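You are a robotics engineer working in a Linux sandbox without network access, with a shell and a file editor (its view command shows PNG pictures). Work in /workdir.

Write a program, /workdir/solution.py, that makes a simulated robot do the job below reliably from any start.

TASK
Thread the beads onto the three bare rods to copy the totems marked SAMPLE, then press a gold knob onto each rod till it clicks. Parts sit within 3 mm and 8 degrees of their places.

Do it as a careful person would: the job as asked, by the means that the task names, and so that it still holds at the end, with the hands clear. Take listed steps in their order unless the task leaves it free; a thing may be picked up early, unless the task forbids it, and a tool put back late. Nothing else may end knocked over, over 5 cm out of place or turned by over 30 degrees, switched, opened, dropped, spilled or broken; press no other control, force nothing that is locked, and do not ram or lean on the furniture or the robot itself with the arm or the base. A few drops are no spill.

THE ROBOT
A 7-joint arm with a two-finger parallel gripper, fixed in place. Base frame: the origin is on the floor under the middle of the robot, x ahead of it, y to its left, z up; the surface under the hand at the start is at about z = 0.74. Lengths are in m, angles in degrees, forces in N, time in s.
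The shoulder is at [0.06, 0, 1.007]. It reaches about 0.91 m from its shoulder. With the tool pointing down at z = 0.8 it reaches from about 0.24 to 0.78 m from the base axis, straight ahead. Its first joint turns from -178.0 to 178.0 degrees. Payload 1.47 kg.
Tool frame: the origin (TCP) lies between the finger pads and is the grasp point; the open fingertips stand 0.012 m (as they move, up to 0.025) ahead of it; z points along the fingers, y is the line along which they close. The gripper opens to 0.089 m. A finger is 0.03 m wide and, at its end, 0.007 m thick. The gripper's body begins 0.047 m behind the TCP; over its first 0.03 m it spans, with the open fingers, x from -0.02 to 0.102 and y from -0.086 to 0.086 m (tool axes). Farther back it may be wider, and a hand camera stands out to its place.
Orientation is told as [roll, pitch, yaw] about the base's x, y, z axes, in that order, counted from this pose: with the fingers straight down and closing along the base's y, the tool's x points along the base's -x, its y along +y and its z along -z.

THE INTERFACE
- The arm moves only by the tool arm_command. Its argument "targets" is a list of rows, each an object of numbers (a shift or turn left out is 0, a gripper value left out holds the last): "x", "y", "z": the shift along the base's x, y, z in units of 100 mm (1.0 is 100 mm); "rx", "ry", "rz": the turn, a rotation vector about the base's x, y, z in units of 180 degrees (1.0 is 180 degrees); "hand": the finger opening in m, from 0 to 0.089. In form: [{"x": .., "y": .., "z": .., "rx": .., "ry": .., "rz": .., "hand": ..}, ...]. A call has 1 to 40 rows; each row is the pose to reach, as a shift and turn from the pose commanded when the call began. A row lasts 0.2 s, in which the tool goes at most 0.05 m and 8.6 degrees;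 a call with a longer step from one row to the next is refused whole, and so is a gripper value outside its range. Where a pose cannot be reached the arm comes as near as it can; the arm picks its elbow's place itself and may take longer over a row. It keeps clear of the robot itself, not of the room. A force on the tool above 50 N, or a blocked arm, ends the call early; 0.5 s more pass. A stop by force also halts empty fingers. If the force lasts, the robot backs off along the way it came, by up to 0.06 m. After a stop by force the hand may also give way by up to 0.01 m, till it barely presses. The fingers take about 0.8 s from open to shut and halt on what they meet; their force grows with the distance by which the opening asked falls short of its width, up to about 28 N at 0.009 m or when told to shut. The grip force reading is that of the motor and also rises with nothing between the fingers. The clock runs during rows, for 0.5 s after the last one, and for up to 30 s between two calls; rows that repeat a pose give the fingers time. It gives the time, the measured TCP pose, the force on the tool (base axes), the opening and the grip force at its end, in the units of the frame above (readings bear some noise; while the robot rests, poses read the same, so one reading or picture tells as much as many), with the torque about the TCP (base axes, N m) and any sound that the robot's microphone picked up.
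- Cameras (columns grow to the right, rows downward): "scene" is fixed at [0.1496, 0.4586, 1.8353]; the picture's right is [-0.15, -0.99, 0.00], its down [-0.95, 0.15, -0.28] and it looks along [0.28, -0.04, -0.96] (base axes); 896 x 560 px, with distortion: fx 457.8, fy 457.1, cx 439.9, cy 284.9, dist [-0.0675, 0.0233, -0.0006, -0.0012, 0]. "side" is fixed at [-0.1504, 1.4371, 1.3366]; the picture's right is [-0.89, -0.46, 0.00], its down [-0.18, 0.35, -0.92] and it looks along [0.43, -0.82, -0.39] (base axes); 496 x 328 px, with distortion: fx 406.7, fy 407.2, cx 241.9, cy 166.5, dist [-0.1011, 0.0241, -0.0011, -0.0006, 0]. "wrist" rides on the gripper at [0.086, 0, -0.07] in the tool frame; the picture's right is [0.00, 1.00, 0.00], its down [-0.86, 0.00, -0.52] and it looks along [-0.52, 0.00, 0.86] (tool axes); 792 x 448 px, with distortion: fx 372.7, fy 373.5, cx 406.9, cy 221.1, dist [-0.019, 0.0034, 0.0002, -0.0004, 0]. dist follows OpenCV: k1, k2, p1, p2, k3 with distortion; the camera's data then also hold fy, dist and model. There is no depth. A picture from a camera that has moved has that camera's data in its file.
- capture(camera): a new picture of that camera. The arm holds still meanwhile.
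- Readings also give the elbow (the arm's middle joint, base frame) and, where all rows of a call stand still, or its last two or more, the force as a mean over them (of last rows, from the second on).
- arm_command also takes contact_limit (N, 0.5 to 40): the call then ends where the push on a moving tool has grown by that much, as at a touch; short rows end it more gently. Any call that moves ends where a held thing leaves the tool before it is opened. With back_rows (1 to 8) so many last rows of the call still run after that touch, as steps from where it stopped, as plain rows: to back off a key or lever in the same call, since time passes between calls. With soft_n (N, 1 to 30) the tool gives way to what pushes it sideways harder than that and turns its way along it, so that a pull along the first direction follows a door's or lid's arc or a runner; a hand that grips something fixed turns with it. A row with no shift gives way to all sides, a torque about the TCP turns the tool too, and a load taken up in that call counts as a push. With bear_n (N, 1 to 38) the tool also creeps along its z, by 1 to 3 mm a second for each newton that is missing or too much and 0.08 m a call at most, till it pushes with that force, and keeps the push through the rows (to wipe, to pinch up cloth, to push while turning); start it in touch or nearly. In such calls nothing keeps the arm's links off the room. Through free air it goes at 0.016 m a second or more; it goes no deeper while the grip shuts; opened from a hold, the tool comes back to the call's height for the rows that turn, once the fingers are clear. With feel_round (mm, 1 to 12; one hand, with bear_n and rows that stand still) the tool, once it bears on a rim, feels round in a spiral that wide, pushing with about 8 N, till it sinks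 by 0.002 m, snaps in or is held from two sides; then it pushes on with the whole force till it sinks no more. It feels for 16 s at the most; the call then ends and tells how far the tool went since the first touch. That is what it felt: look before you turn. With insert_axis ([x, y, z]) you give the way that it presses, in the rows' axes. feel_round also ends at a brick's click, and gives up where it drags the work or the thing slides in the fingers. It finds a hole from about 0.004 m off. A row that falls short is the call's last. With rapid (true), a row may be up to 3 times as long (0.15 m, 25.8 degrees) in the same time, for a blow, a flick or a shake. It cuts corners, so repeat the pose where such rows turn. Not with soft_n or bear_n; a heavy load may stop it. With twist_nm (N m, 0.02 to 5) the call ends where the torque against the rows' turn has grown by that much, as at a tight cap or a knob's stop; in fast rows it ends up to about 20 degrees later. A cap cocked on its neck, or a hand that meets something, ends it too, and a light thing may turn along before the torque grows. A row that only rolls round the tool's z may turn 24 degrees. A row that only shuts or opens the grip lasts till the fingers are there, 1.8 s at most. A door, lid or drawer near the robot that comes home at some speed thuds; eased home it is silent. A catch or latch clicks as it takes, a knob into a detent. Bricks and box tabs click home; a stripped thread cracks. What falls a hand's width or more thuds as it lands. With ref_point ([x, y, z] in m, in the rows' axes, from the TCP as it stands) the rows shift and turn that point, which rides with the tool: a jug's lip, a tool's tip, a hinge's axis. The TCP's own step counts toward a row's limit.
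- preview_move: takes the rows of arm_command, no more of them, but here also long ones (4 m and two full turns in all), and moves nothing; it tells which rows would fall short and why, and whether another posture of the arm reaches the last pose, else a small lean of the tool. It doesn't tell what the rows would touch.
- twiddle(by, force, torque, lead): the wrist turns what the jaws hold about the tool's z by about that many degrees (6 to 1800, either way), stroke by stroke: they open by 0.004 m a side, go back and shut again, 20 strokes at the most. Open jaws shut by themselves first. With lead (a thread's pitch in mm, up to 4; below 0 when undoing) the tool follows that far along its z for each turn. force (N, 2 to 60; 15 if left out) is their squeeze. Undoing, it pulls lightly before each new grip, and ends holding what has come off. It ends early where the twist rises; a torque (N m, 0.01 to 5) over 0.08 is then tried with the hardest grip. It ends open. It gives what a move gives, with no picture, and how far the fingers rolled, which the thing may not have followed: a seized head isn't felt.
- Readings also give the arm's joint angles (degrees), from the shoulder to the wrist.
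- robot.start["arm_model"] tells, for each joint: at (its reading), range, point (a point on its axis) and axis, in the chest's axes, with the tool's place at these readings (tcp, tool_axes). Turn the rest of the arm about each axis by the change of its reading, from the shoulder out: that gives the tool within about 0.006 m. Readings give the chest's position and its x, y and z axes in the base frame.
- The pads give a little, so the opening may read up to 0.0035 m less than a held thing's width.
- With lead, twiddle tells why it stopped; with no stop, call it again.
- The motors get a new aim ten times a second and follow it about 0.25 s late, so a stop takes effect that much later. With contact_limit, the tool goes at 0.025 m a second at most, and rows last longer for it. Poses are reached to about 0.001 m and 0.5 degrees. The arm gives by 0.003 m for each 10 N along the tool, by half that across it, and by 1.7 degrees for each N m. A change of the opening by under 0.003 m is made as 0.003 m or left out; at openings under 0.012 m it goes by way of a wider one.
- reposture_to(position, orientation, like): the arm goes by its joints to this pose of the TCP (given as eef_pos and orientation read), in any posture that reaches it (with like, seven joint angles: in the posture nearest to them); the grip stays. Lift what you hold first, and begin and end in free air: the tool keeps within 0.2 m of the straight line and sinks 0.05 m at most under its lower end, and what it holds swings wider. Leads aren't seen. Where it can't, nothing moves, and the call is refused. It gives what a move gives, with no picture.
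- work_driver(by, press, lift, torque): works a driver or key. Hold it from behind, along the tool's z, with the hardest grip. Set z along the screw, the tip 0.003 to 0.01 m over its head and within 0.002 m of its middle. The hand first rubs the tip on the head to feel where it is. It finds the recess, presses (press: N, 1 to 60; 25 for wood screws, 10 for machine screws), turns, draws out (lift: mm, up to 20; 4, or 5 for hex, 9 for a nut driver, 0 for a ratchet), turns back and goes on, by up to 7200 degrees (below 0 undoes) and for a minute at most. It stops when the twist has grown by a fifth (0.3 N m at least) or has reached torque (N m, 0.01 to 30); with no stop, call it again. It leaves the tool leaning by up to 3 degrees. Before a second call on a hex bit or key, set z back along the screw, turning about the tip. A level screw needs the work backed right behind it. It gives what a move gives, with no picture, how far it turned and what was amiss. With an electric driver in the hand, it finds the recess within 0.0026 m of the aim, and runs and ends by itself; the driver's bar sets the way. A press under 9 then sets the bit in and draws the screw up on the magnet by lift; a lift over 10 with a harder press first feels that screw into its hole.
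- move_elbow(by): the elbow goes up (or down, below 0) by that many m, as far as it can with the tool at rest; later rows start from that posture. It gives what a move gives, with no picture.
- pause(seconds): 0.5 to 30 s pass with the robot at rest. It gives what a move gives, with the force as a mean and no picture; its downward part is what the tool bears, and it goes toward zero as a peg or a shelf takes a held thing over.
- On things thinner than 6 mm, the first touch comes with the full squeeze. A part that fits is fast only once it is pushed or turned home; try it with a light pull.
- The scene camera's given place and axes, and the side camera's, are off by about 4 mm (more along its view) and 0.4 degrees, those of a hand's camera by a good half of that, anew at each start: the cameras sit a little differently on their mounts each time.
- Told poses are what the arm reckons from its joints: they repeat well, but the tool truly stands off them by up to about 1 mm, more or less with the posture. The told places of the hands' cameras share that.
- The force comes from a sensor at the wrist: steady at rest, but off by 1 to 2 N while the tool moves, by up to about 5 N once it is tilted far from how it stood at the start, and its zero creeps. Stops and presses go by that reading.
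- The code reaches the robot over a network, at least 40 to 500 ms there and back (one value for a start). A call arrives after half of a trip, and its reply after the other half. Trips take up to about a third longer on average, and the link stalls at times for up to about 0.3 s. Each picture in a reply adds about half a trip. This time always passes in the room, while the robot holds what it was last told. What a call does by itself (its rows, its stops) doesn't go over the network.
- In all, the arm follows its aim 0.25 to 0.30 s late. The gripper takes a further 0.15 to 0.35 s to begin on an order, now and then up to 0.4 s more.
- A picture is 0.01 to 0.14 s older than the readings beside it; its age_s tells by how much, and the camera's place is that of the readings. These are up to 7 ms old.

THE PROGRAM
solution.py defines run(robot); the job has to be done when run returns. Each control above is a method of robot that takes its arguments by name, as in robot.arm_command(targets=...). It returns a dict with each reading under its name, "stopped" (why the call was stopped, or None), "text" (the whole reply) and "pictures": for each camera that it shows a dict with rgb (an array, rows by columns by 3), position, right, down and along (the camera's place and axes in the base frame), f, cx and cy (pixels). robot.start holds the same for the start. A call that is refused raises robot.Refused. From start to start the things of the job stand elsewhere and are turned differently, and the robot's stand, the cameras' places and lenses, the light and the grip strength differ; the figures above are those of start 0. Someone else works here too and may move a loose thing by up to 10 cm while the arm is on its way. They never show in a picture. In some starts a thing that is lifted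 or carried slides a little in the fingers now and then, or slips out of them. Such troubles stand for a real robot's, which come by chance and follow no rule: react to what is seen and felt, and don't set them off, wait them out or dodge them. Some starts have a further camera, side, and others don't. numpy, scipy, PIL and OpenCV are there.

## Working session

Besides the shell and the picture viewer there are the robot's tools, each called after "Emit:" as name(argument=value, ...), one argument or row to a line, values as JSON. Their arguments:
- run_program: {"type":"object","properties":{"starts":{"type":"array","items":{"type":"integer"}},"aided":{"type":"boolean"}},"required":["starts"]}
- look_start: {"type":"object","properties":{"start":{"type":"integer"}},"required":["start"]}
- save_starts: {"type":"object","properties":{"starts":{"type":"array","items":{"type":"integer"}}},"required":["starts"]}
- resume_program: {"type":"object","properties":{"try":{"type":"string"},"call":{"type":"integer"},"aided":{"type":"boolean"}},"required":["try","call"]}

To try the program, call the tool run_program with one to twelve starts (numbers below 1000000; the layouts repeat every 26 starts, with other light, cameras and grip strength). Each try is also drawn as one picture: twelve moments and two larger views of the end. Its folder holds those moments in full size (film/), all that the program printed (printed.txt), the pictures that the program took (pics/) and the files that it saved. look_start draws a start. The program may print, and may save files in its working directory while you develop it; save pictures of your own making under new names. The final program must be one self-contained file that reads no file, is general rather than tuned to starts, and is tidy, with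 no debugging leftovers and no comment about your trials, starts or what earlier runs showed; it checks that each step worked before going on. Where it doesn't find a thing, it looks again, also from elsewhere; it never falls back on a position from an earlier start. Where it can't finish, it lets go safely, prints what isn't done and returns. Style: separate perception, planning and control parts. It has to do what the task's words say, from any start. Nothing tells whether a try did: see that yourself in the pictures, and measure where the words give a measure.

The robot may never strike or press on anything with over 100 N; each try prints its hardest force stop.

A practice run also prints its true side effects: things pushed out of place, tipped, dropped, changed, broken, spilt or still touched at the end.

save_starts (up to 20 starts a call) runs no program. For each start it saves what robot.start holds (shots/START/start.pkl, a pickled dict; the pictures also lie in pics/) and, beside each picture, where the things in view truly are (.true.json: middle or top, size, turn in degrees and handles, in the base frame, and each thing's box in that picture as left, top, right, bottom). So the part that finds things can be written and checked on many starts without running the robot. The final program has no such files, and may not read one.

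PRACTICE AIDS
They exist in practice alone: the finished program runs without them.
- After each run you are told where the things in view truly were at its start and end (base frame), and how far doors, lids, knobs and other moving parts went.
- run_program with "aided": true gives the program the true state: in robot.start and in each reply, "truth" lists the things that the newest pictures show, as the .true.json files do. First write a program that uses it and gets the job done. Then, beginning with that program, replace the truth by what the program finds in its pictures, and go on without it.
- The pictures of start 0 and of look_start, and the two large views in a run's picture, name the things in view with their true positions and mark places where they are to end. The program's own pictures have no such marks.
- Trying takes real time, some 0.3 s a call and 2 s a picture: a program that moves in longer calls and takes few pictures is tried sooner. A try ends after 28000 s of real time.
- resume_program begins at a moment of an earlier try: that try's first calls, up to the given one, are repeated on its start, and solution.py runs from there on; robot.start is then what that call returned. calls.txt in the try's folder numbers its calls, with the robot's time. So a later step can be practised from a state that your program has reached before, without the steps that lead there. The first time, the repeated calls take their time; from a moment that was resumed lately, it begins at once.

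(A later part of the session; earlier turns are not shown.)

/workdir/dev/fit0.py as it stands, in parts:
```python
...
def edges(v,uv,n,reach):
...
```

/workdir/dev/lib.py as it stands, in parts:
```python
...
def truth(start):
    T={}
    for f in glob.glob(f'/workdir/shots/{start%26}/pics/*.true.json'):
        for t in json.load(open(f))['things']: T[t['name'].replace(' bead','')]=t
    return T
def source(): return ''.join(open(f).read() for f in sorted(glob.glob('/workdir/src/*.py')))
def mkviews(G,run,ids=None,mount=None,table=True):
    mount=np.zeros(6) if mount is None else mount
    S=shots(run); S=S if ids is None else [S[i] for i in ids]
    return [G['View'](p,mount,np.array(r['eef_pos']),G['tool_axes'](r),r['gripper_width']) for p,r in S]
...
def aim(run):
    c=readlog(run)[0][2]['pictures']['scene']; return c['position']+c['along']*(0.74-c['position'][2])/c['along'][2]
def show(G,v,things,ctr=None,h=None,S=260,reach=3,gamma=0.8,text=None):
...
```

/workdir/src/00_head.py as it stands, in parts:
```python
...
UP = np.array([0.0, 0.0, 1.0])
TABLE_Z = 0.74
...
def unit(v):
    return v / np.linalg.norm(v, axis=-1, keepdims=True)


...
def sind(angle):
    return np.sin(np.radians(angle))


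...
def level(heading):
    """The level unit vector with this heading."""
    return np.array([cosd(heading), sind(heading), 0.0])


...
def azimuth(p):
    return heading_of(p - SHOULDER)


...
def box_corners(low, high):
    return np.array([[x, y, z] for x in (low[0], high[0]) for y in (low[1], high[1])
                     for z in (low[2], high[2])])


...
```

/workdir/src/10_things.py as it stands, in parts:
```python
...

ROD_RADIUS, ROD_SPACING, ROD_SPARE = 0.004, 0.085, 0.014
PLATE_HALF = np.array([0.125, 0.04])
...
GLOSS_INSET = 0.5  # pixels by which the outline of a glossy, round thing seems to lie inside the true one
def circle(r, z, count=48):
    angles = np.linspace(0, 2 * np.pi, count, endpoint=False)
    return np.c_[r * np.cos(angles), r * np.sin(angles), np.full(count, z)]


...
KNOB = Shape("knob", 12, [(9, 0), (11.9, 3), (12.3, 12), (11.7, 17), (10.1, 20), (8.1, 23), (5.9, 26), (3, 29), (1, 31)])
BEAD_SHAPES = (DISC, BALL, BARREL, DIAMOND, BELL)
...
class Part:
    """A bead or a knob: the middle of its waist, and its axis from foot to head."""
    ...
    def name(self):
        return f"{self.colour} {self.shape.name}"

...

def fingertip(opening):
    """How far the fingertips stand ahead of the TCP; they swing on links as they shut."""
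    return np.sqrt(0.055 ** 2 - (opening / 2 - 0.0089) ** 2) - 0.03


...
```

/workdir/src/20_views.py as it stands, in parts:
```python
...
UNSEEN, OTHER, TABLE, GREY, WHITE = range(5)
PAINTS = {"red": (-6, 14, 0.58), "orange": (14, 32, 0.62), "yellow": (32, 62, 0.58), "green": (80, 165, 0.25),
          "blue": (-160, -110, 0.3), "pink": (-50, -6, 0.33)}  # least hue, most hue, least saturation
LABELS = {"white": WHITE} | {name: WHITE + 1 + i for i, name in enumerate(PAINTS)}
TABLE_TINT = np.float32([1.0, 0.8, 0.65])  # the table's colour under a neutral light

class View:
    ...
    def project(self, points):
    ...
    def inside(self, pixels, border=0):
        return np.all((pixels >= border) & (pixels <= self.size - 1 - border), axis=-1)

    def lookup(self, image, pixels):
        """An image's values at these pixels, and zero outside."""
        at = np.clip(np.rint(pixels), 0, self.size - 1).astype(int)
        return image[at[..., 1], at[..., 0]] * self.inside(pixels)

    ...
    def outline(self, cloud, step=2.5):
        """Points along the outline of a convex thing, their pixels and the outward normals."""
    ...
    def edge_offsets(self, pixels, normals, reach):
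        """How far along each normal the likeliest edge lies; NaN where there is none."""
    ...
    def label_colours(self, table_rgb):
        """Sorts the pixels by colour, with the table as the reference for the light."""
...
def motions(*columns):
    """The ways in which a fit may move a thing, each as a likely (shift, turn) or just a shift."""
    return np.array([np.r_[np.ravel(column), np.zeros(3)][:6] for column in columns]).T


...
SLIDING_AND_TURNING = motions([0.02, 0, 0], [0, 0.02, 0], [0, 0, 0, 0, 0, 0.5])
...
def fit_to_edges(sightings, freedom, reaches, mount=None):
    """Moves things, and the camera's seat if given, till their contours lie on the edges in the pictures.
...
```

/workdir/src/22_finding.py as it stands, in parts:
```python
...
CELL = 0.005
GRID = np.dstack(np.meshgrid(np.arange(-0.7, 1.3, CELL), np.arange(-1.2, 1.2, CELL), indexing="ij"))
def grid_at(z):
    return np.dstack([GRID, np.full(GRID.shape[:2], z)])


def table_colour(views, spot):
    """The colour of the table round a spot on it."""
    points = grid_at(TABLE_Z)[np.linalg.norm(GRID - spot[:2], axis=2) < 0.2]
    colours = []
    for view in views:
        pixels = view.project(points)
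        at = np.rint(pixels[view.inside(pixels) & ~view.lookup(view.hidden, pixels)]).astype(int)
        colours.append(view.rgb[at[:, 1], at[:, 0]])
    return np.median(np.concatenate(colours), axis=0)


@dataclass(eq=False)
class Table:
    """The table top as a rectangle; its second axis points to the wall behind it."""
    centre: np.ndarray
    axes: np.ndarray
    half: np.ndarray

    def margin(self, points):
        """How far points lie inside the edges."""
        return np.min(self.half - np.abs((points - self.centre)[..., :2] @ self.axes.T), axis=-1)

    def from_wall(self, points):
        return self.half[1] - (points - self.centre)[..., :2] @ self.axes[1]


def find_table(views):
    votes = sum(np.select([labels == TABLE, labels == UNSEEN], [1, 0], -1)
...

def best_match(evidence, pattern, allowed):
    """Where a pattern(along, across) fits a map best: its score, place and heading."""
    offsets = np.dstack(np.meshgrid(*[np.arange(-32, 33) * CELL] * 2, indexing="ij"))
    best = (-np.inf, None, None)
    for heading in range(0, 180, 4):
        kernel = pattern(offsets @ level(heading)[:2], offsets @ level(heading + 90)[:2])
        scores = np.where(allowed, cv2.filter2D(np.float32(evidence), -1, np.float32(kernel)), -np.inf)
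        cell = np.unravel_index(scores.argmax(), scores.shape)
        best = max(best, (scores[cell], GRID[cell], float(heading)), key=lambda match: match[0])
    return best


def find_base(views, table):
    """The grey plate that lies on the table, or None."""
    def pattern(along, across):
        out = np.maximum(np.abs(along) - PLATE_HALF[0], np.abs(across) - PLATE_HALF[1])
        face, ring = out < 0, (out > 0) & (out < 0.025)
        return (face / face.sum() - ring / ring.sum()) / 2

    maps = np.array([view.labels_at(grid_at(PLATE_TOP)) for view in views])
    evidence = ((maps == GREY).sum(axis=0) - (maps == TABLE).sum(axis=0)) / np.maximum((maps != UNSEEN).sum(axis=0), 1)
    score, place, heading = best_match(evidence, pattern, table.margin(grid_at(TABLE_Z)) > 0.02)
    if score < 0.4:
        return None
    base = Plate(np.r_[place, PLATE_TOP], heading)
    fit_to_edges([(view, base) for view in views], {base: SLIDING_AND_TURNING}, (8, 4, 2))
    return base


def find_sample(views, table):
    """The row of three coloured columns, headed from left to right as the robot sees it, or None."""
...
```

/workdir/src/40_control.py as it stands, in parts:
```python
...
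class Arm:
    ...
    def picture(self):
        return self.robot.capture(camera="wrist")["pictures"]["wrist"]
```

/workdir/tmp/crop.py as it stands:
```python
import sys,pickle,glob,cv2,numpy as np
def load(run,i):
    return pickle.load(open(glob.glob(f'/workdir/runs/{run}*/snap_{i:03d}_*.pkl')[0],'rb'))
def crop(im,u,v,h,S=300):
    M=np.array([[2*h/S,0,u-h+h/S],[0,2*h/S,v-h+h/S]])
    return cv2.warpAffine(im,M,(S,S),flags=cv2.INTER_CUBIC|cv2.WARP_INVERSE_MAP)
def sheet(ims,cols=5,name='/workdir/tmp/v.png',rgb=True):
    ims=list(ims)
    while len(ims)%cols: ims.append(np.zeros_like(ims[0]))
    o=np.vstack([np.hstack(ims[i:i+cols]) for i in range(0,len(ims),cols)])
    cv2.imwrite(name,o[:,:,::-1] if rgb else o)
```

View /workdir/tmp/v.png

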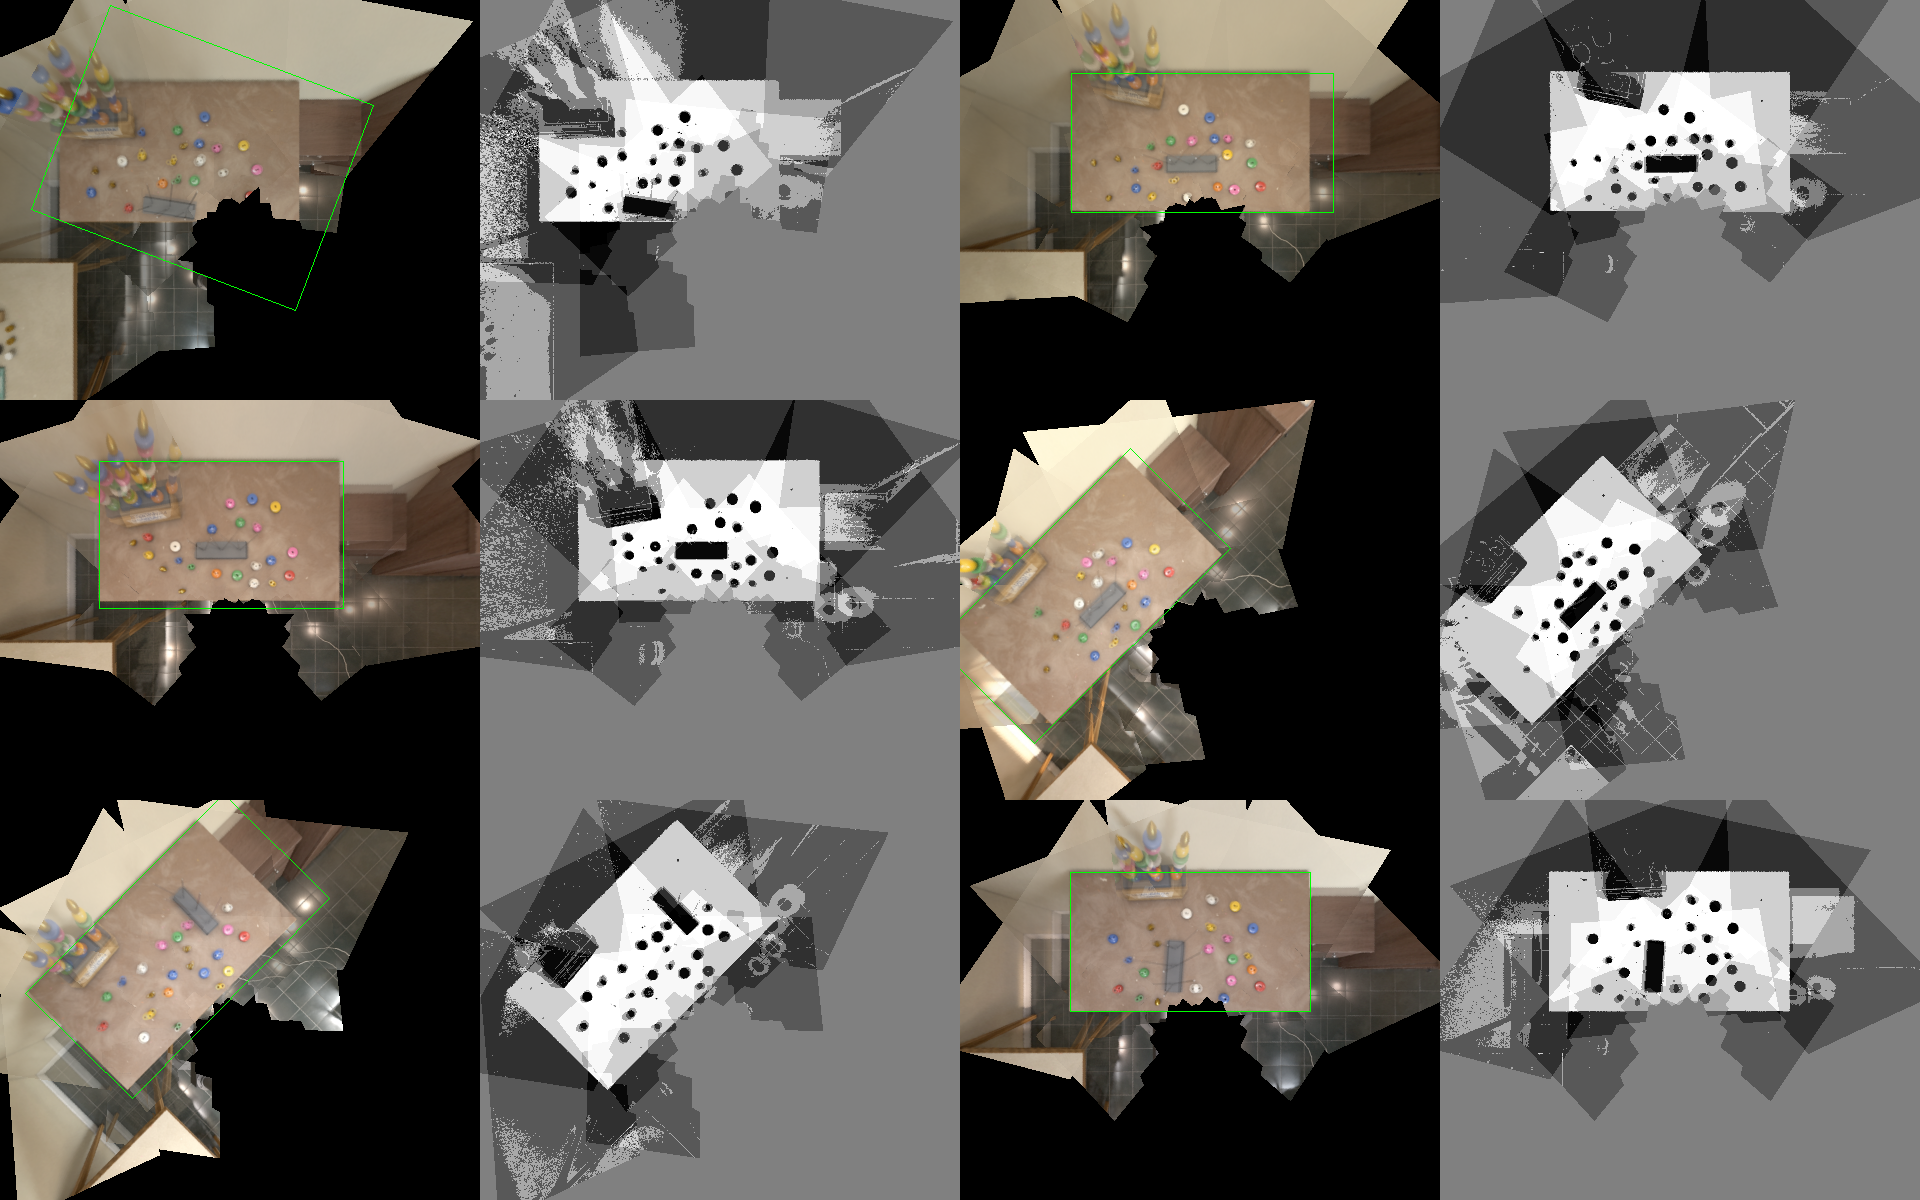

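```bash
cd /workdir && python3 - <<'EOF'
s=open('src/22_finding.py').read()
a=s.index('@dataclass(eq=False)\nclass Table'); b=s.index('def find_base')
s=s[:a]+'''def best_match(evidence, pattern, extent, allowed=True, step=4):
    """Where a pattern(along, across) fits a map best: its score, place and heading."""
    offsets = np.dstack(np.meshgrid(*[np.arange(-int(extent / CELL), int(extent / CELL) + 1) * CELL] * 2, indexing="ij"))
    best = (-np.inf, None, None)
    for heading in range(0, 180, step):
        kernel = np.float32(pattern(offsets @ level(heading)[:2], offsets @ level(heading + 90)[:2]))
        scores = np.where(allowed, cv2.filter2D(np.float32(evidence), -1, kernel, borderType=cv2.BORDER_CONSTANT), -np.inf)
        cell = np.unravel_index(scores.argmax(), scores.shape)
        best = max(best, (scores[cell], GRID[cell], float(heading)), key=lambda match: match[0])
    return best


def find_table(views, colour):
    """The rectangle that has the table's hue inside and other hues round it."""
    def pattern(along, across):
        out = np.maximum(np.abs(along) - TABLE_HALF[0], np.abs(across) - TABLE_HALF[1])
        return np.select([out < -0.06, out < 0, out < 0.06], [0.3, 1.0, -1.0])

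    alike = seen = 0
    for view in views:
        shade = np.log((cv2.GaussianBlur(np.float32(view.rgb), (0, 0), 2.0) + 1) / (colour + 1))
        likeness = np.exp(-((shade[..., 0] + shade[..., 2] - 2 * shade[..., 1]) / 0.06) ** 2
                          - ((shade[..., 0] - shade[..., 2]) / 0.12) ** 2 - (shade[..., 1] / 0.5) ** 2)
        pixels = view.project(grid_at(TABLE_Z))
        alike += view.lookup((likeness - 0.35) * ~view.hidden, pixels)
        seen += view.lookup(~view.hidden, pixels)
    _, place, heading = best_match(alike / np.maximum(seen, 1), pattern, 0.8, step=3)
    centre = np.r_[place, TABLE_Z]
    return Table(centre, heading if sind(heading - azimuth(centre)) < 0 else heading - 180)


'''+s[b:]
s=s.replace("best_match(evidence, pattern, table.margin","best_match(evidence, pattern, 0.165, table.margin").replace("best_match(evidence, pattern, allowed)\n    if score < 0.55","best_match(evidence, pattern, 0.1, allowed)\n    if score < 0.55")
open('src/22_finding.py','w').write(s)
s=open('src/10_things.py').read()
s=s.replace("ROD_RADIUS, ROD_SPACING","TABLE_HALF = np.array([0.6, 0.35])\nROD_RADIUS, ROD_SPACING",1)
s=s.replace('''def fingertip(opening)''','''@dataclass(eq=False)
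class Table:
    """The table top: its middle, and the heading of its long side, with the wall on the left of that."""
    centre: np.ndarray
    heading: float

    def margin(self, points):
        """How far points lie inside the edges."""
        along = np.abs((points - self.centre) @ level(self.heading))
        return np.minimum(TABLE_HALF[0] - along, TABLE_HALF[1] - np.abs(TABLE_HALF[1] - self.from_wall(points)))

    def from_wall(self, points):
        return TABLE_HALF[1] - (points - self.centre) @ level(self.heading + 90)


def fingertip(opening)''')
open('src/10_things.py','w').write(s)
EOF
cat > tmp/t.py <<'EOF'
import sys; sys.path.insert(0,'/workdir/dev')
from lib import *
exec(source()); G=globals(); ims=[]; ims2=[]
for run in ('011_start26','011_start30','011_start33','012_start27','012_start34','012_start39'):
    V=mkviews(G,run); tc=table_colour(V[:7],aim(run))
    for v in V: v.label_colours(tc)
    g=grid_at(TABLE_Z); acc=np.zeros(g.shape); n=np.zeros(g.shape[:2])
    for v in V[:7]:
        px=v.project(g); ok=v.inside(px)&~v.lookup(v.hidden,px)
        at=np.clip(np.rint(px),0,v.size-1).astype(int); acc+=v.rgb[at[...,1],at[...,0]]*ok[...,None]; n+=ok
    m=(acc/np.maximum(n,1)[...,None]); m=(255*(m/255)**0.7).astype(np.uint8)
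    t=time.time(); tb=find_table(V[:7],tc); t=time.time()-t
    m[np.abs(tb.margin(g))<0.003]=(0,255,0)
    ims+=[m[::-1,::-1][:340,:480]]
    sm=find_sample(V[:7],tb); c0=sm.centre.copy(); h0=sm.heading
    fit_to_edges([(v,sm) for v in V],{sm:SLIDING_AND_TURNING},(8,4,2))
    print(run,round(t,2),tb.centre,tb.heading,sm.centre-c0,sm.heading-h0, sm.heading)
    for v in V[11:]: ims2.append(show(G,v,[sm],S=320,ctr=v.project(sm.centre+UP*0.08),h=190))
sheet(ims,3); sheet(ims2,6,name='/workdir/tmp/v2.png')
EOF
python3 tmp/t.py
```

```text
011_start26 2.05 [0.54 0.3  0.74] -90.0 [-0.0025  0.0021  0.    ] 0.12428981007158768 -87.87571018992841Traceback (most recent call last):
  File "/workdir/tmp/t.py", line 15, in <module>
    sm=find_sample(V[:7],tb); c0=sm.centre.copy(); h0=sm.heading
                                 ^^^^^^^^^
AttributeError: 'NoneType' object has no attribute 'centre'
```

View /workdir/tmp/v.png

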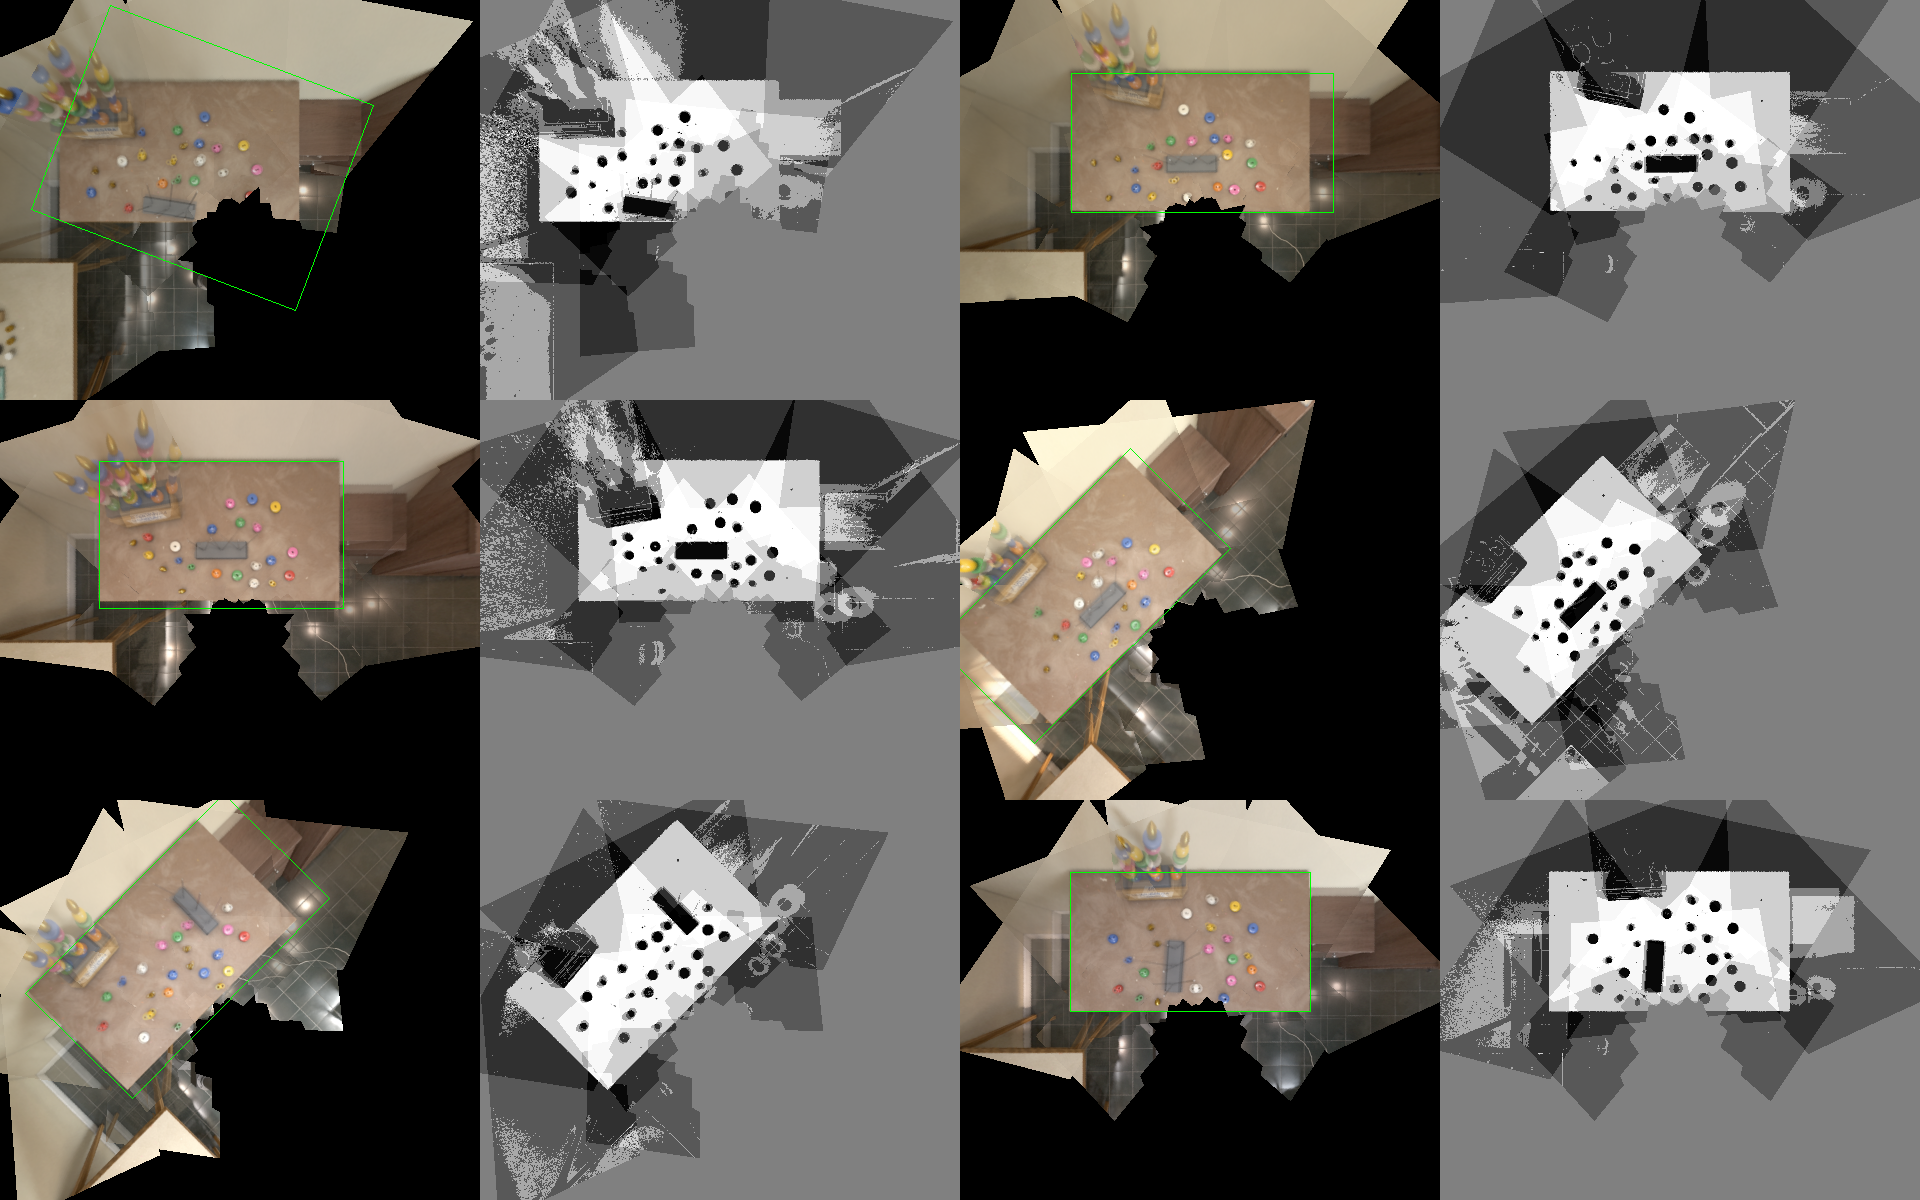

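View /workdir/tmp/v2.png

```text
The path /workdir/tmp/v2.png does not exist. Please provide a valid path.
```

```bash
cd /workdir && cat > tmp/t.py <<'EOF'
import sys; sys.path.insert(0,'/workdir/dev')
from lib import *
exec(source().replace("    _, place, heading = best_match(alike","    G['ev']=alike / np.maximum(seen, 1)\n    _, place, heading = best_match(alike")); G=globals(); ims=[]; ims2=[]
for run in ('011_start26','011_start30','011_start33','012_start27','012_start34','012_start39'):
    V=mkviews(G,run,range(7)); tc=table_colour(V[:7],aim(run))
    g=grid_at(TABLE_Z); tb=find_table(V[:7],tc)
    m=np.uint8(np.dstack([np.clip(100+ev*230,0,255)]*3)); m[np.abs(tb.margin(g))<0.003]=(0,255,0)
    ims+=[m[::-1,::-1][:340,:480]]; print(run,tb)
sheet(ims,3)
EOF
python3 tmp/t.py
```

```text
011_start26 Table(centre=array([0.54, 0.3 , 0.74]), heading=-90.0)
011_start30 Table(centre=array([-0.08 , -1.165,  0.74 ]), heading=111.0)
011_start33 Table(centre=array([0.64, 0.1 , 0.74]), heading=-90.0)
012_start27 Table(centre=array([0.345, 0.56 , 0.74 ]), heading=-45.0)
012_start34 Table(centre=array([0.52 , 0.385, 0.74 ]), heading=-45.0)
012_start39 Table(centre=array([0.59, 0.05, 0.74]), heading=-90.0)
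```

View /workdir/tmp/v.png

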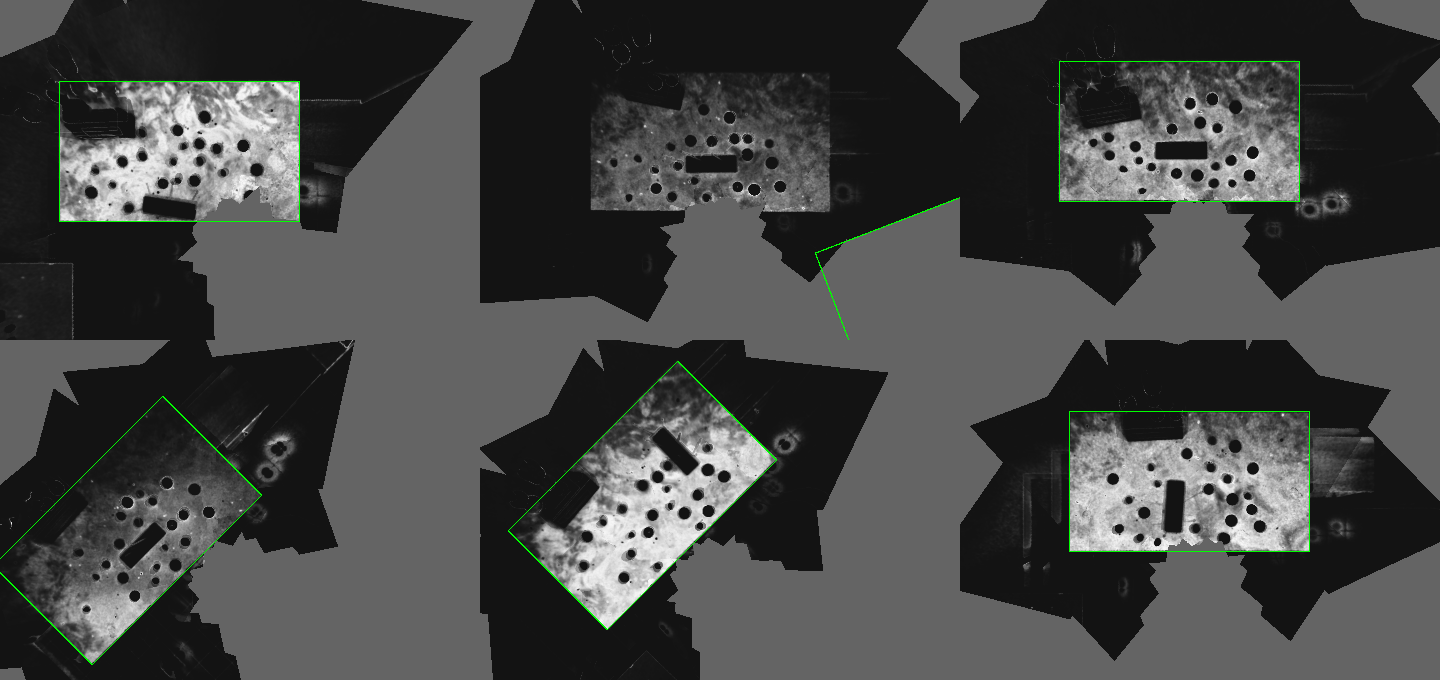

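```bash
cd /workdir && cat > tmp/t2.py <<'EOF'
import sys; sys.path.insert(0,'/workdir/dev')
from lib import *
exec(source()); G=globals()
for run,tb in (('011_start30',Table(np.array([.59,.05,.74]),-90)),('012_start27',Table(np.array([.345,.56,.74]),-45)),('011_start33',Table(np.array([.64,.1,.74]),-90))):
    V=mkviews(G,run); tc=table_colour(V[:7],aim(run)); g=grid_at(TABLE_Z); g=g[tb.margin(g)>0.03]; print(run,tc)
    for v in V:
        px=v.project(g); px=np.rint(px[v.inside(px)&~v.lookup(v.hidden,px)]).astype(int); c=np.log((cv2.GaussianBlur(np.float32(v.rgb),(0,0),2)[px[:,1],px[:,0]]+1)/(tc+1))
        f=np.c_[c[:,0]+c[:,2]-2*c[:,1],c[:,0]-c[:,2],c[:,1]]; print('  ',np.median(f,0).round(2),(np.subtract(*np.percentile(f,[75,25],axis=0))).round(2),end='')
    print()
EOF
python3 tmp/t2.py
```

```text
011_start30 [137. 107.  84.]
   [-0.07  0.03 -0.03] [0.02 0.1  0.2 ]   [-0.06  0.04 -0.02] [0.02 0.09 0.16]   [-0.06  0.04  0.01] [0.02 0.11 0.19]   [-0.07  0.09 -0.14] [0.02 0.07 0.15]   [-0.06  0.08  0.01] [0.02 0.07 0.16]   [-0.07  0.07 -0.13] [0.02 0.07 0.18]   [-0.07  0.07 -0.25] [0.02 0.07 0.21]
012_start27 [164. 132. 111.]
   [-0.05 -0.    0.08] [0.03 0.1  0.17]   [-0.06  0.04  0.01] [0.03 0.1  0.12]   [-0.06  0.01  0.08] [0.03 0.08 0.17]   [-0.08  0.11  0.03] [0.02 0.09 0.1 ]   [-0.07  0.1  -0.06] [0.03 0.09 0.1 ]   [-0.06  0.08 -0.09] [0.04 0.1  0.15]   [-0.05  0.08 -0.09] [0.03 0.09 0.17]   [-0.06  0.08 -0.09] [0.04 0.11 0.17]   [-0.05  0.04 -0.11] [0.03 0.08 0.16]   [-0.07  0.06 -0.09] [0.03 0.13 0.14]   [-0.08  0.11 -0.05] [0.03 0.1  0.11]   [-0.1   0.16 -0.02] [0.01 0.04 0.05]   [-0.1   0.16 -0.08] [0.01 0.04 0.06]
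011_start33 [140. 107.  86.]
   [-0.04  0.01  0.03] [0.02 0.1  0.21]   [-0.03  0.04 -0.03] [0.02 0.09 0.16]   [-0.04  0.02 -0.02] [0.02 0.1  0.2 ]   [-0.04  0.07 -0.14] [0.03 0.11 0.29]   [-0.04  0.07 -0.1 ] [0.02 0.09 0.18]   [-0.04  0.08 -0.12] [0.02 0.06 0.11]   [-0.04  0.08 -0.15] [0.02 0.06 0.14]
```

```bash
cd /workdir && python3 - <<'EOF'
s=open('src/22_finding.py').read()
s=s.replace('''        colours.append(view.rgb[at[:, 1], at[:, 0]])
    return np.median(np.concatenate(colours), axis=0)
''','''        colours.append(cv2.blur(np.float32(view.rgb), (3, 3))[at[:, 1], at[:, 0]])
    colours = np.concatenate(colours) + 1
    ratios = colours / colours.sum(axis=1, keepdims=True)
    odd = np.linalg.norm(ratios - np.median(ratios, axis=0), axis=1)
    return colours[odd < np.median(odd)].mean(axis=0)
''').replace("/ (colour + 1))","/ colour)").replace("/ 0.06) ** 2\n","/ 0.07) ** 2\n").replace("/ 0.12) ** 2 - (shade[..., 1] / 0.5) ** 2)","/ 0.18) ** 2 - (shade[..., 1] / 0.6) ** 2)").replace("likeness - 0.35","likeness - 0.3")
open('src/22_finding.py','w').write(s)
EOF
cat > tmp/t2.py <<'EOF'
import sys; sys.path.insert(0,'/workdir/dev')
from lib import *
exec(source()); G=globals(); ims2=[]
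for run in ('011_start26','011_start30','011_start33','012_start27','012_start34','012_start39'):
    V=mkviews(G,run); tc=table_colour(V[:7],aim(run)); T=truth(int(run[9:])); W=[]
    for v in V:
        v.label_colours(tc)
        for n in ('white disc','white ball','white diamond'):
            if n not in T: continue
            P=circle(0.011,0.002,12)+T[n]['centre']; px=v.project(P)
            if v.inside(px).all() and not v.lookup(v.hidden,px).any():
                px=np.rint(px).astype(int); W.append(np.median(v.rgb[px[:,1],px[:,0]],0))
    W=np.median(np.array(W)/tc,0); tb=find_table(V[:7],tc)
    sm=find_sample(V[:7],tb); c0=sm.centre.copy(); h0=sm.heading
    fit_to_edges([(v,sm) for v in V],{sm:SLIDING_AND_TURNING},(8,4,2))
    print(run,tc,'tint',W[0]/W,W[0].round(2),tb.centre[:2],tb.heading,sm.centre-c0,round(sm.heading-h0,1))
    for v in V[11:]: ims2.append(show(G,v,[sm],S=400,ctr=v.project(sm.centre+UP*0.07),h=180))
sheet(ims2,3)
EOF
python3 tmp/t2.py
```

```text
011_start26 [115.2815  93.3889  71.6325] tint [1.     0.8402 0.7286] 1.64 [0.54 0.3 ] -90.0 [-0.0025  0.0021  0.    ] 0.1
011_start30 [143.9628 114.9276  86.9763] tint [1.     0.868  0.7935] 1.6 [0.59  0.045] -90.0 [-0.0044  0.0002  0.    ] -2.3
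011_start33 [146.8156 114.599   90.6034] tint [1.     0.8685 0.7902] 1.65 [0.64 0.1 ] -90.0 [-0.0071 -0.0045  0.    ] 1.2
012_start27 [170.4254 140.4052 114.7043] tint [1.     0.8421 0.7401] 1.49 [0.345 0.56 ] -45.0 [-0.0008  0.0033  0.    ] -6.4
012_start34 [172.6803 142.8694 121.7135] tint [1.     0.8282 0.7436] 1.47 [0.52  0.385] -45.0 [-0.0024 -0.0048  0.    ] 0.1
012_start39 [138.7577 112.0614  95.2181] tint [1.     0.8591 0.7913] 1.68 [0.59 0.05] -90.0 [-0.0044  0.0016  0.    ] -5.7
```

View /workdir/tmp/v.png

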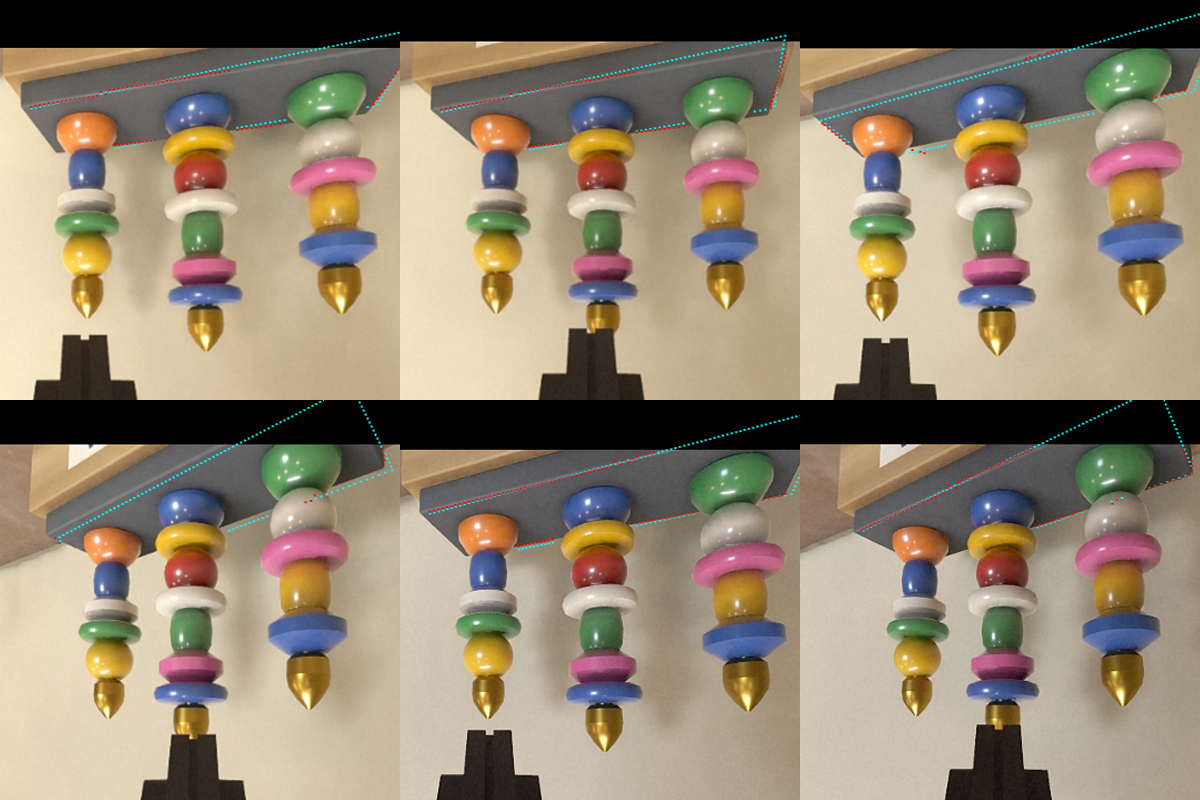

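```bash
cd /workdir && python3 - <<'EOF'
s=open('src/10_things.py').read()
a=s.index('@dataclass(eq=False)\nclass Plate'); b=s.index('@dataclass(eq=False)\nclass Table')
s=s[:a]+'''@dataclass(eq=False)
class Plate:
    """A plate with three rods in a row: the middle of its top face, the row's heading, and what each rod carries."""
    centre: np.ndarray
    heading: float
    stacks: list = field(default_factory=lambda: [[], [], []])  # (colour, shape) from the bottom up

    def rod(self, index):
        return self.centre + (index - 1) * ROD_SPACING * level(self.heading)

    def parts(self, index):
        parts, foot = [], self.rod(index)
        for colour, shape in self.stacks[index]:
            parts.append(Part(colour, shape, foot + UP * shape.waist))
            foot = foot + UP * shape.height
        return parts

    def place(self, points):
        return points @ np.array([level(self.heading), level(self.heading + 90), UP]) + self.centre

    def nudge(self, shift, turn):
        self.centre, self.heading = self.centre + shift, self.heading + np.degrees(turn[2])

    def contours(self, view, reach):
        """The edges of the top face and the outlines of the beads, as far as they aren't covered."""
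        corners = self.place(np.array([[1, 1, 0], [-1, 1, 0], [-1, -1, 0], [1, -1, 0]]) * np.r_[PLATE_HALF, 0])
        rim = np.concatenate([np.linspace(a, b, 12, endpoint=False) for a, b in zip(corners, np.roll(corners, -1, 0))])
        points, pixels, normals = view.outline(rim, step=4.0)
        bare = ~view.lookup(view.near_paint, pixels)
        found = [(points[bare], pixels[bare], normals[bare], 0.0)]
        covered = np.zeros(view.size[::-1], np.uint8)
        for part in sorted(sum(map(self.parts, range(3)), []), key=lambda part: np.linalg.norm(part.centre - view.position)):
            points, pixels, normals = view.outline(part.cloud, step=4.0)
            bare = (view.lookup(covered, pixels) == 0) & (part.shape is not KNOB)
            found.append((points[bare], pixels[bare], normals[bare], GLOSS_INSET))
            cv2.fillConvexPoly(covered, np.int32(pixels + 3 * normals), 1)
        return found


'''+s[b:]
open('src/10_things.py','w').write(s)
s=open('src/20_views.py').read()
s=s.replace("np.float32([1.0, 0.8, 0.65])","np.float32([1.0, 0.815, 0.65])")
open('src/20_views.py','w').write(s)
EOF
cat > src/24_sample.py <<'EOF'


# ======================================================================================
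# Perception: reading the sample
# ======================================================================================

STOREY, STOREYS = 0.004, 45  # each bead is a whole number of storeys high


def storeys(shape):
    return round(shape.height / STOREY)


def totem_evidence(view, foot):
    """For each shape and storey, how well a part there suits the picture.

    Gives its pixels in a cut-out, the support for its flanks by edges, and the cut-out's labels.
    """
    frame = view.project(box_corners((-0.03, -0.03, 0.0), (0.03, 0.03, STOREYS * STOREY + KNOB.height)) + foot)
    low, high = np.clip([frame.min(axis=0), frame.max(axis=0)], 0, view.size).astype(int)
    labels = view.labels[low[1]:high[1], low[0]:high[0]]
    upward = unit(view.project(foot + UP * 0.1) - view.project(foot))
    masks, support = {}, {}
    for shape in (*BEAD_SHAPES, KNOB):
        for storey in range(STOREYS + 1):
            _, pixels, normals = view.outline(shape.cloud + foot + UP * storey * STOREY, step=1.5)
            masks[shape, storey] = cv2.fillConvexPoly(np.zeros(np.maximum(labels.shape, 1), np.uint8), np.int32(pixels - low + 0.5), 1) > 0
            flank = (np.abs(normals @ upward) < 0.8) & view.inside(pixels, border=3) & ~view.lookup(view.hidden, pixels)
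            offsets = view.edge_offsets(pixels[flank], normals[flank], 3) if flank.any() else np.zeros(0)
            support[shape, storey] = np.sum(1.2 - np.fmin(np.abs(offsets), 2.4))
    return masks, support, labels


def read_totem(views, foot, on_hand):
    """The beads of one totem from the bottom up: the stack, ending in a knob, that best explains the pictures.

    Paint counts for its own colour and against all others. White is too like the wall for that, so
    it rests on the edges alone. Kinds that aren't `on_hand` need a little more evidence.
    """
    evidence = [totem_evidence(view, foot) for view in views]

    def merits(shape, storey, above):
        counts, edges = np.zeros(max(LABELS.values()) + 1), 0.0
        for masks, support, labels in evidence:
            visible = masks[shape, storey] & ~masks[above, storey + storeys(shape)] if above else masks[shape, storey]
            counts += np.bincount(labels[visible[:labels.shape[0], :labels.shape[1]]], minlength=len(counts))
            edges += 3 * support[shape, storey]
        paint, seen = counts[WHITE + 1:].sum(), counts[UNSEEN + 1:].sum()
        if shape is KNOB:
            return {"gold": 2 * (counts[LABELS["yellow"]] + counts[LABELS["orange"]]) - seen}
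        scores = {colour: 2 * counts[LABELS[colour]] - seen for colour in PAINTS} | {"white": -paint}
        return {colour: score + edges - len(views) * (40 + 60 * ((colour, shape) not in on_hand)) for colour, score in scores.items()}

    best = {}  # for a shape at a storey, the best stack from there up and its score
    for storey in range(STOREYS, -1, -1):
        best[KNOB, storey] = (merits(KNOB, storey, None)["gold"], [])
        for shape in BEAD_SHAPES:
            options = [(score + best[above, storey + storeys(shape)][0], [(colour, shape)] + best[above, storey + storeys(shape)][1])
                       for above in (*BEAD_SHAPES, KNOB) if (above, storey + storeys(shape)) in best
                       for colour, score in merits(shape, storey, above).items()]
            if options:
                best[shape, storey] = max(options, key=lambda option: option[0])
    return max((best[shape, 0] for shape in BEAD_SHAPES), key=lambda option: option[0])[1]


def read_sample(sample, fronts, others, on_hand):
    """Reads the three totems, and corrects the sample's place by their outlines, till the reading stays the same."""
    for _ in range(4):
        stacks = [read_totem(fronts, sample.rod(index), on_hand) for index in range(3)]
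        if stacks == sample.stacks:
            return True
        sample.stacks = stacks
        fit_to_edges([(view, sample) for view in fronts + others], {sample: SLIDING_AND_TURNING}, (8, 5, 3, 2))
    return False
EOF
cat > tmp/t2.py <<'EOF'
import sys; sys.path.insert(0,'/workdir/dev')
from lib import *
exec(source()); G=globals(); ims2=[]
for run in ('012_start27','012_start34','012_start39'):
    V=mkviews(G,run); tc=table_colour(V[:7],aim(run))
    for v in V: v.label_colours(tc)
    tb=find_table(V[:7],tc); sm=find_sample(V[:7],tb); c0=sm.centre.copy(); h0=sm.heading
    for i in range(3): print(' '.join(c[:2]+'-'+s.name[:3] for c,s in read_totem(V[11:],sm.rod(i),[])),end=' | ')
    t=time.time(); ok=read_sample(sm,V[11:],V[:7],[]); print(); print(run,ok,time.time()-t,sm.centre-c0,round(sm.heading-h0,1))
    for i in range(3): print(' '.join(c[:2]+'-'+s.name[:3] for c,s in sm.stacks[i]),end=' | ')
    fit_to_edges([(v,sm) for v in V],{sm:np.c_[SLIDING_AND_TURNING,motions([0,0,.02])]},(5,3,2,2),V[0].mount); print(sm.centre,V[0].mount)
    for v in V[11:12]: ims2.append(show(G,v,[sm],S=480,ctr=v.project(sm.centre+UP*0.07),h=180))
sheet(ims2,3)
EOF
python3 tmp/t2.py
```

```text
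wh-dis gr-bal wh-dia pi-dis | bl-dia | or-bel bl-bar wh-dis gr-dia ye-bal | 
012_start27 False 11.595216274261475 [-0.0064  0.0012  0.    ] -5.0
wh-dis gr-bar wh-dia pi-dis | bl-dia ye-dia re-dia wh-dis gr-bar pi-dia bl-dis | or-bel bl-bar wh-dia gr-dis ye-bal | [0.4064 0.8731 0.8499] [-0.0005 -0.0002  0.0024  0.0026 -0.0013 -0.0021]
gr-bel wh-dia pi-dia ye-bar bl-dia | bl-dis | or-dis | 
012_start34 True 11.378280639648438 [-0.0028 -0.011   0.    ] -5.3
gr-bel wh-bal pi-dis ye-bar bl-dia | bl-bel ye-dis re-bal wh-dis gr-bar pi-dia bl-dis | or-bel bl-bar wh-dia gr-dis ye-bal | [0.4912 0.7208 0.8519] [ 0.0022  0.0004 -0.0004  0.0042  0.0009 -0.0014]
gr-bel wh-bar pi-dis ye-bal bl-dia | bl-dis ye-dia re-bar wh-dis gr-bar pi-dia bl-dis | or-bel bl-bel wh-dia gr-dis | 
012_start39 True 6.968948602676392 [-0.0024 -0.0038  0.    ] -2.9
gr-bel wh-bar pi-dis ye-bar bl-dia | bl-dis ye-dia re-bar wh-dis gr-bar pi-dia bl-dis | or-bel bl-bar wh-dis gr-dia ye-bar | [0.8433 0.2212 0.8544] [ 0.      0.0037 -0.0012 -0.0017  0.0011  0.0015]
```

View /workdir/tmp/v.png

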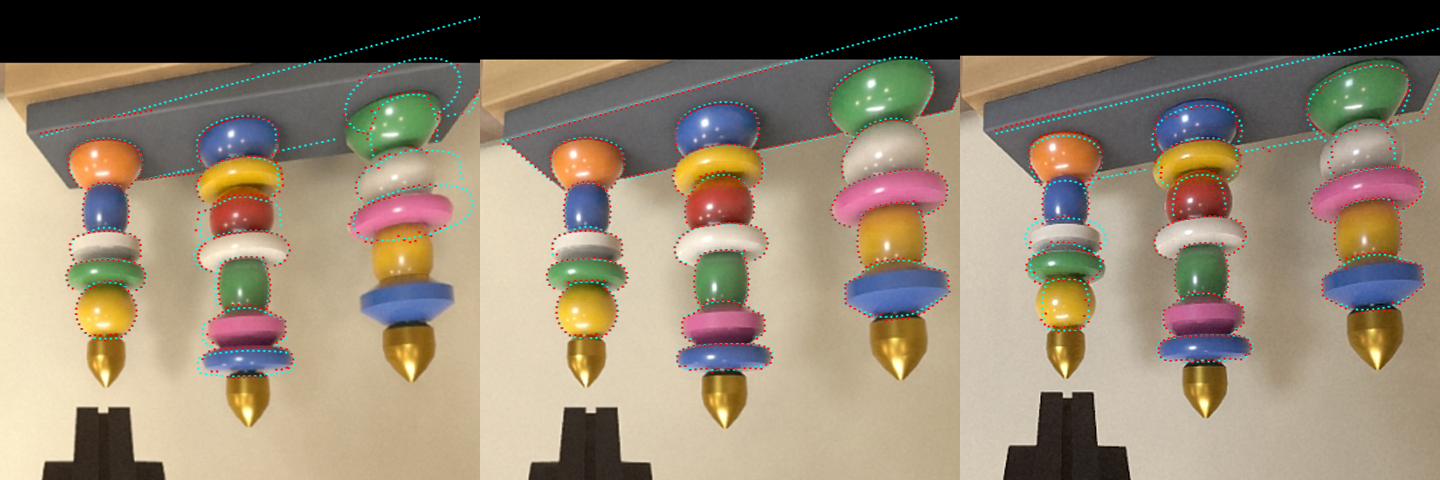

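```bash
cd /workdir && python3 - <<'EOF'
s=open('src/24_sample.py').read()
s=s.replace('''def totem_evidence(''','''def centre_on_paint(sample, views):
    """Moves the sample till its rods run down the middle of the painted columns in the pictures."""
    insides = [cv2.distanceTransform(cv2.morphologyEx(np.uint8(view.labels > WHITE), cv2.MORPH_CLOSE, np.ones((7, 7))), cv2.DIST_L2, 5)
               for view in views]
    rods = np.array([[(index - 1) * ROD_SPACING, 0, z] for index in range(3) for z in np.arange(0.005, 0.15, 0.003)])
    for step in (0.004, 0.001):
        shifts = np.array([[x, y, 0] for x in range(-5, 6) for y in range(-5, 6)]) * step
        headings = sample.heading + np.arange(-5, 6) * step * 700
        points = np.array([replace(sample, heading=heading).place(rods) for heading in headings])[:, None] + shifts[:, None]
        scores = sum(view.lookup(inside, view.project(points)).sum(axis=2) for view, inside in zip(views, insides))
        turn, shift = np.unravel_index(scores.argmax(), scores.shape)
        sample.centre, sample.heading = sample.centre + shifts[shift], headings[turn]


def totem_evidence(''')
s=s.replace('''    for _ in range(4):
        stacks = [read''','''    centre_on_paint(sample, fronts + others)
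    for _ in range(4):
        stacks = [read''')
open('src/24_sample.py','w').write(s)
EOF
sed -i 's/^    for i in range(3): print(.*read_totem/    centre_on_paint(sm,V[11:]+V[:7]); print(sm.centre-c0,sm.heading-h0)\n&/' tmp/t2.py; python3 tmp/t2.py
```

```text
[0.001 0.01  0.   ] -12.600000000000001
gr-bel wh-dia pi-dia ye-bar bl-dia | bl-bel ye-dis re-bal wh-dis gr-bar pi-dia bl-dis | or-bel bl-bar wh-dia gr-dis ye-bal | 
012_start27 True 7.172185182571411 [0.002  0.0121 0.    ] -14.3
gr-bel wh-bal pi-dis ye-bar bl-dia | bl-bel ye-dis re-bal wh-dis gr-bar pi-dia bl-dis | or-bel bl-bar wh-dia gr-dis ye-bal | [0.413  0.8823 0.8522] [-0.0008  0.0027  0.0007 -0.001  -0.0008 -0.0015]
[-0.006 -0.013  0.   ] -4.899999999999999
gr-bel wh-dia pi-dia ye-bar bl-dia | bl-bel ye-dis re-bal wh-dis gr-bar pi-dia bl-dis | or-bel bl-bar wh-dia gr-dis ye-bal | 
012_start34 True 7.930902719497681 [-0.0028 -0.011   0.    ] -5.3
gr-bel wh-bal pi-dis ye-bar bl-dia | bl-bel ye-dis re-bal wh-dis gr-bar pi-dia bl-dis | or-bel bl-bar wh-dia gr-dis ye-bal | [0.4912 0.7208 0.8519] [ 0.0023  0.0004 -0.0004  0.0042  0.0009 -0.0014]
[-0.005 -0.004  0.   ] -3.5
gr-bel wh-bar pi-dis ye-bar bl-dia | bl-dis ye-dia re-bar wh-dis gr-bar pi-dia bl-dis | or-bel bl-bar wh-dis gr-dia ye-bar | 
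012_start39 True 8.754482507705688 [-0.0043 -0.0038  0.    ] -4.2
gr-bel wh-bar pi-dis ye-bar bl-dia | bl-dis ye-dia re-bar wh-dis gr-bar pi-dia bl-dis | or-bel bl-bar wh-dia gr-dis ye-bar | [0.8438 0.2213 0.852 ] [ 0.0004 -0.0006  0.0003  0.0089  0.0008  0.0007]
```

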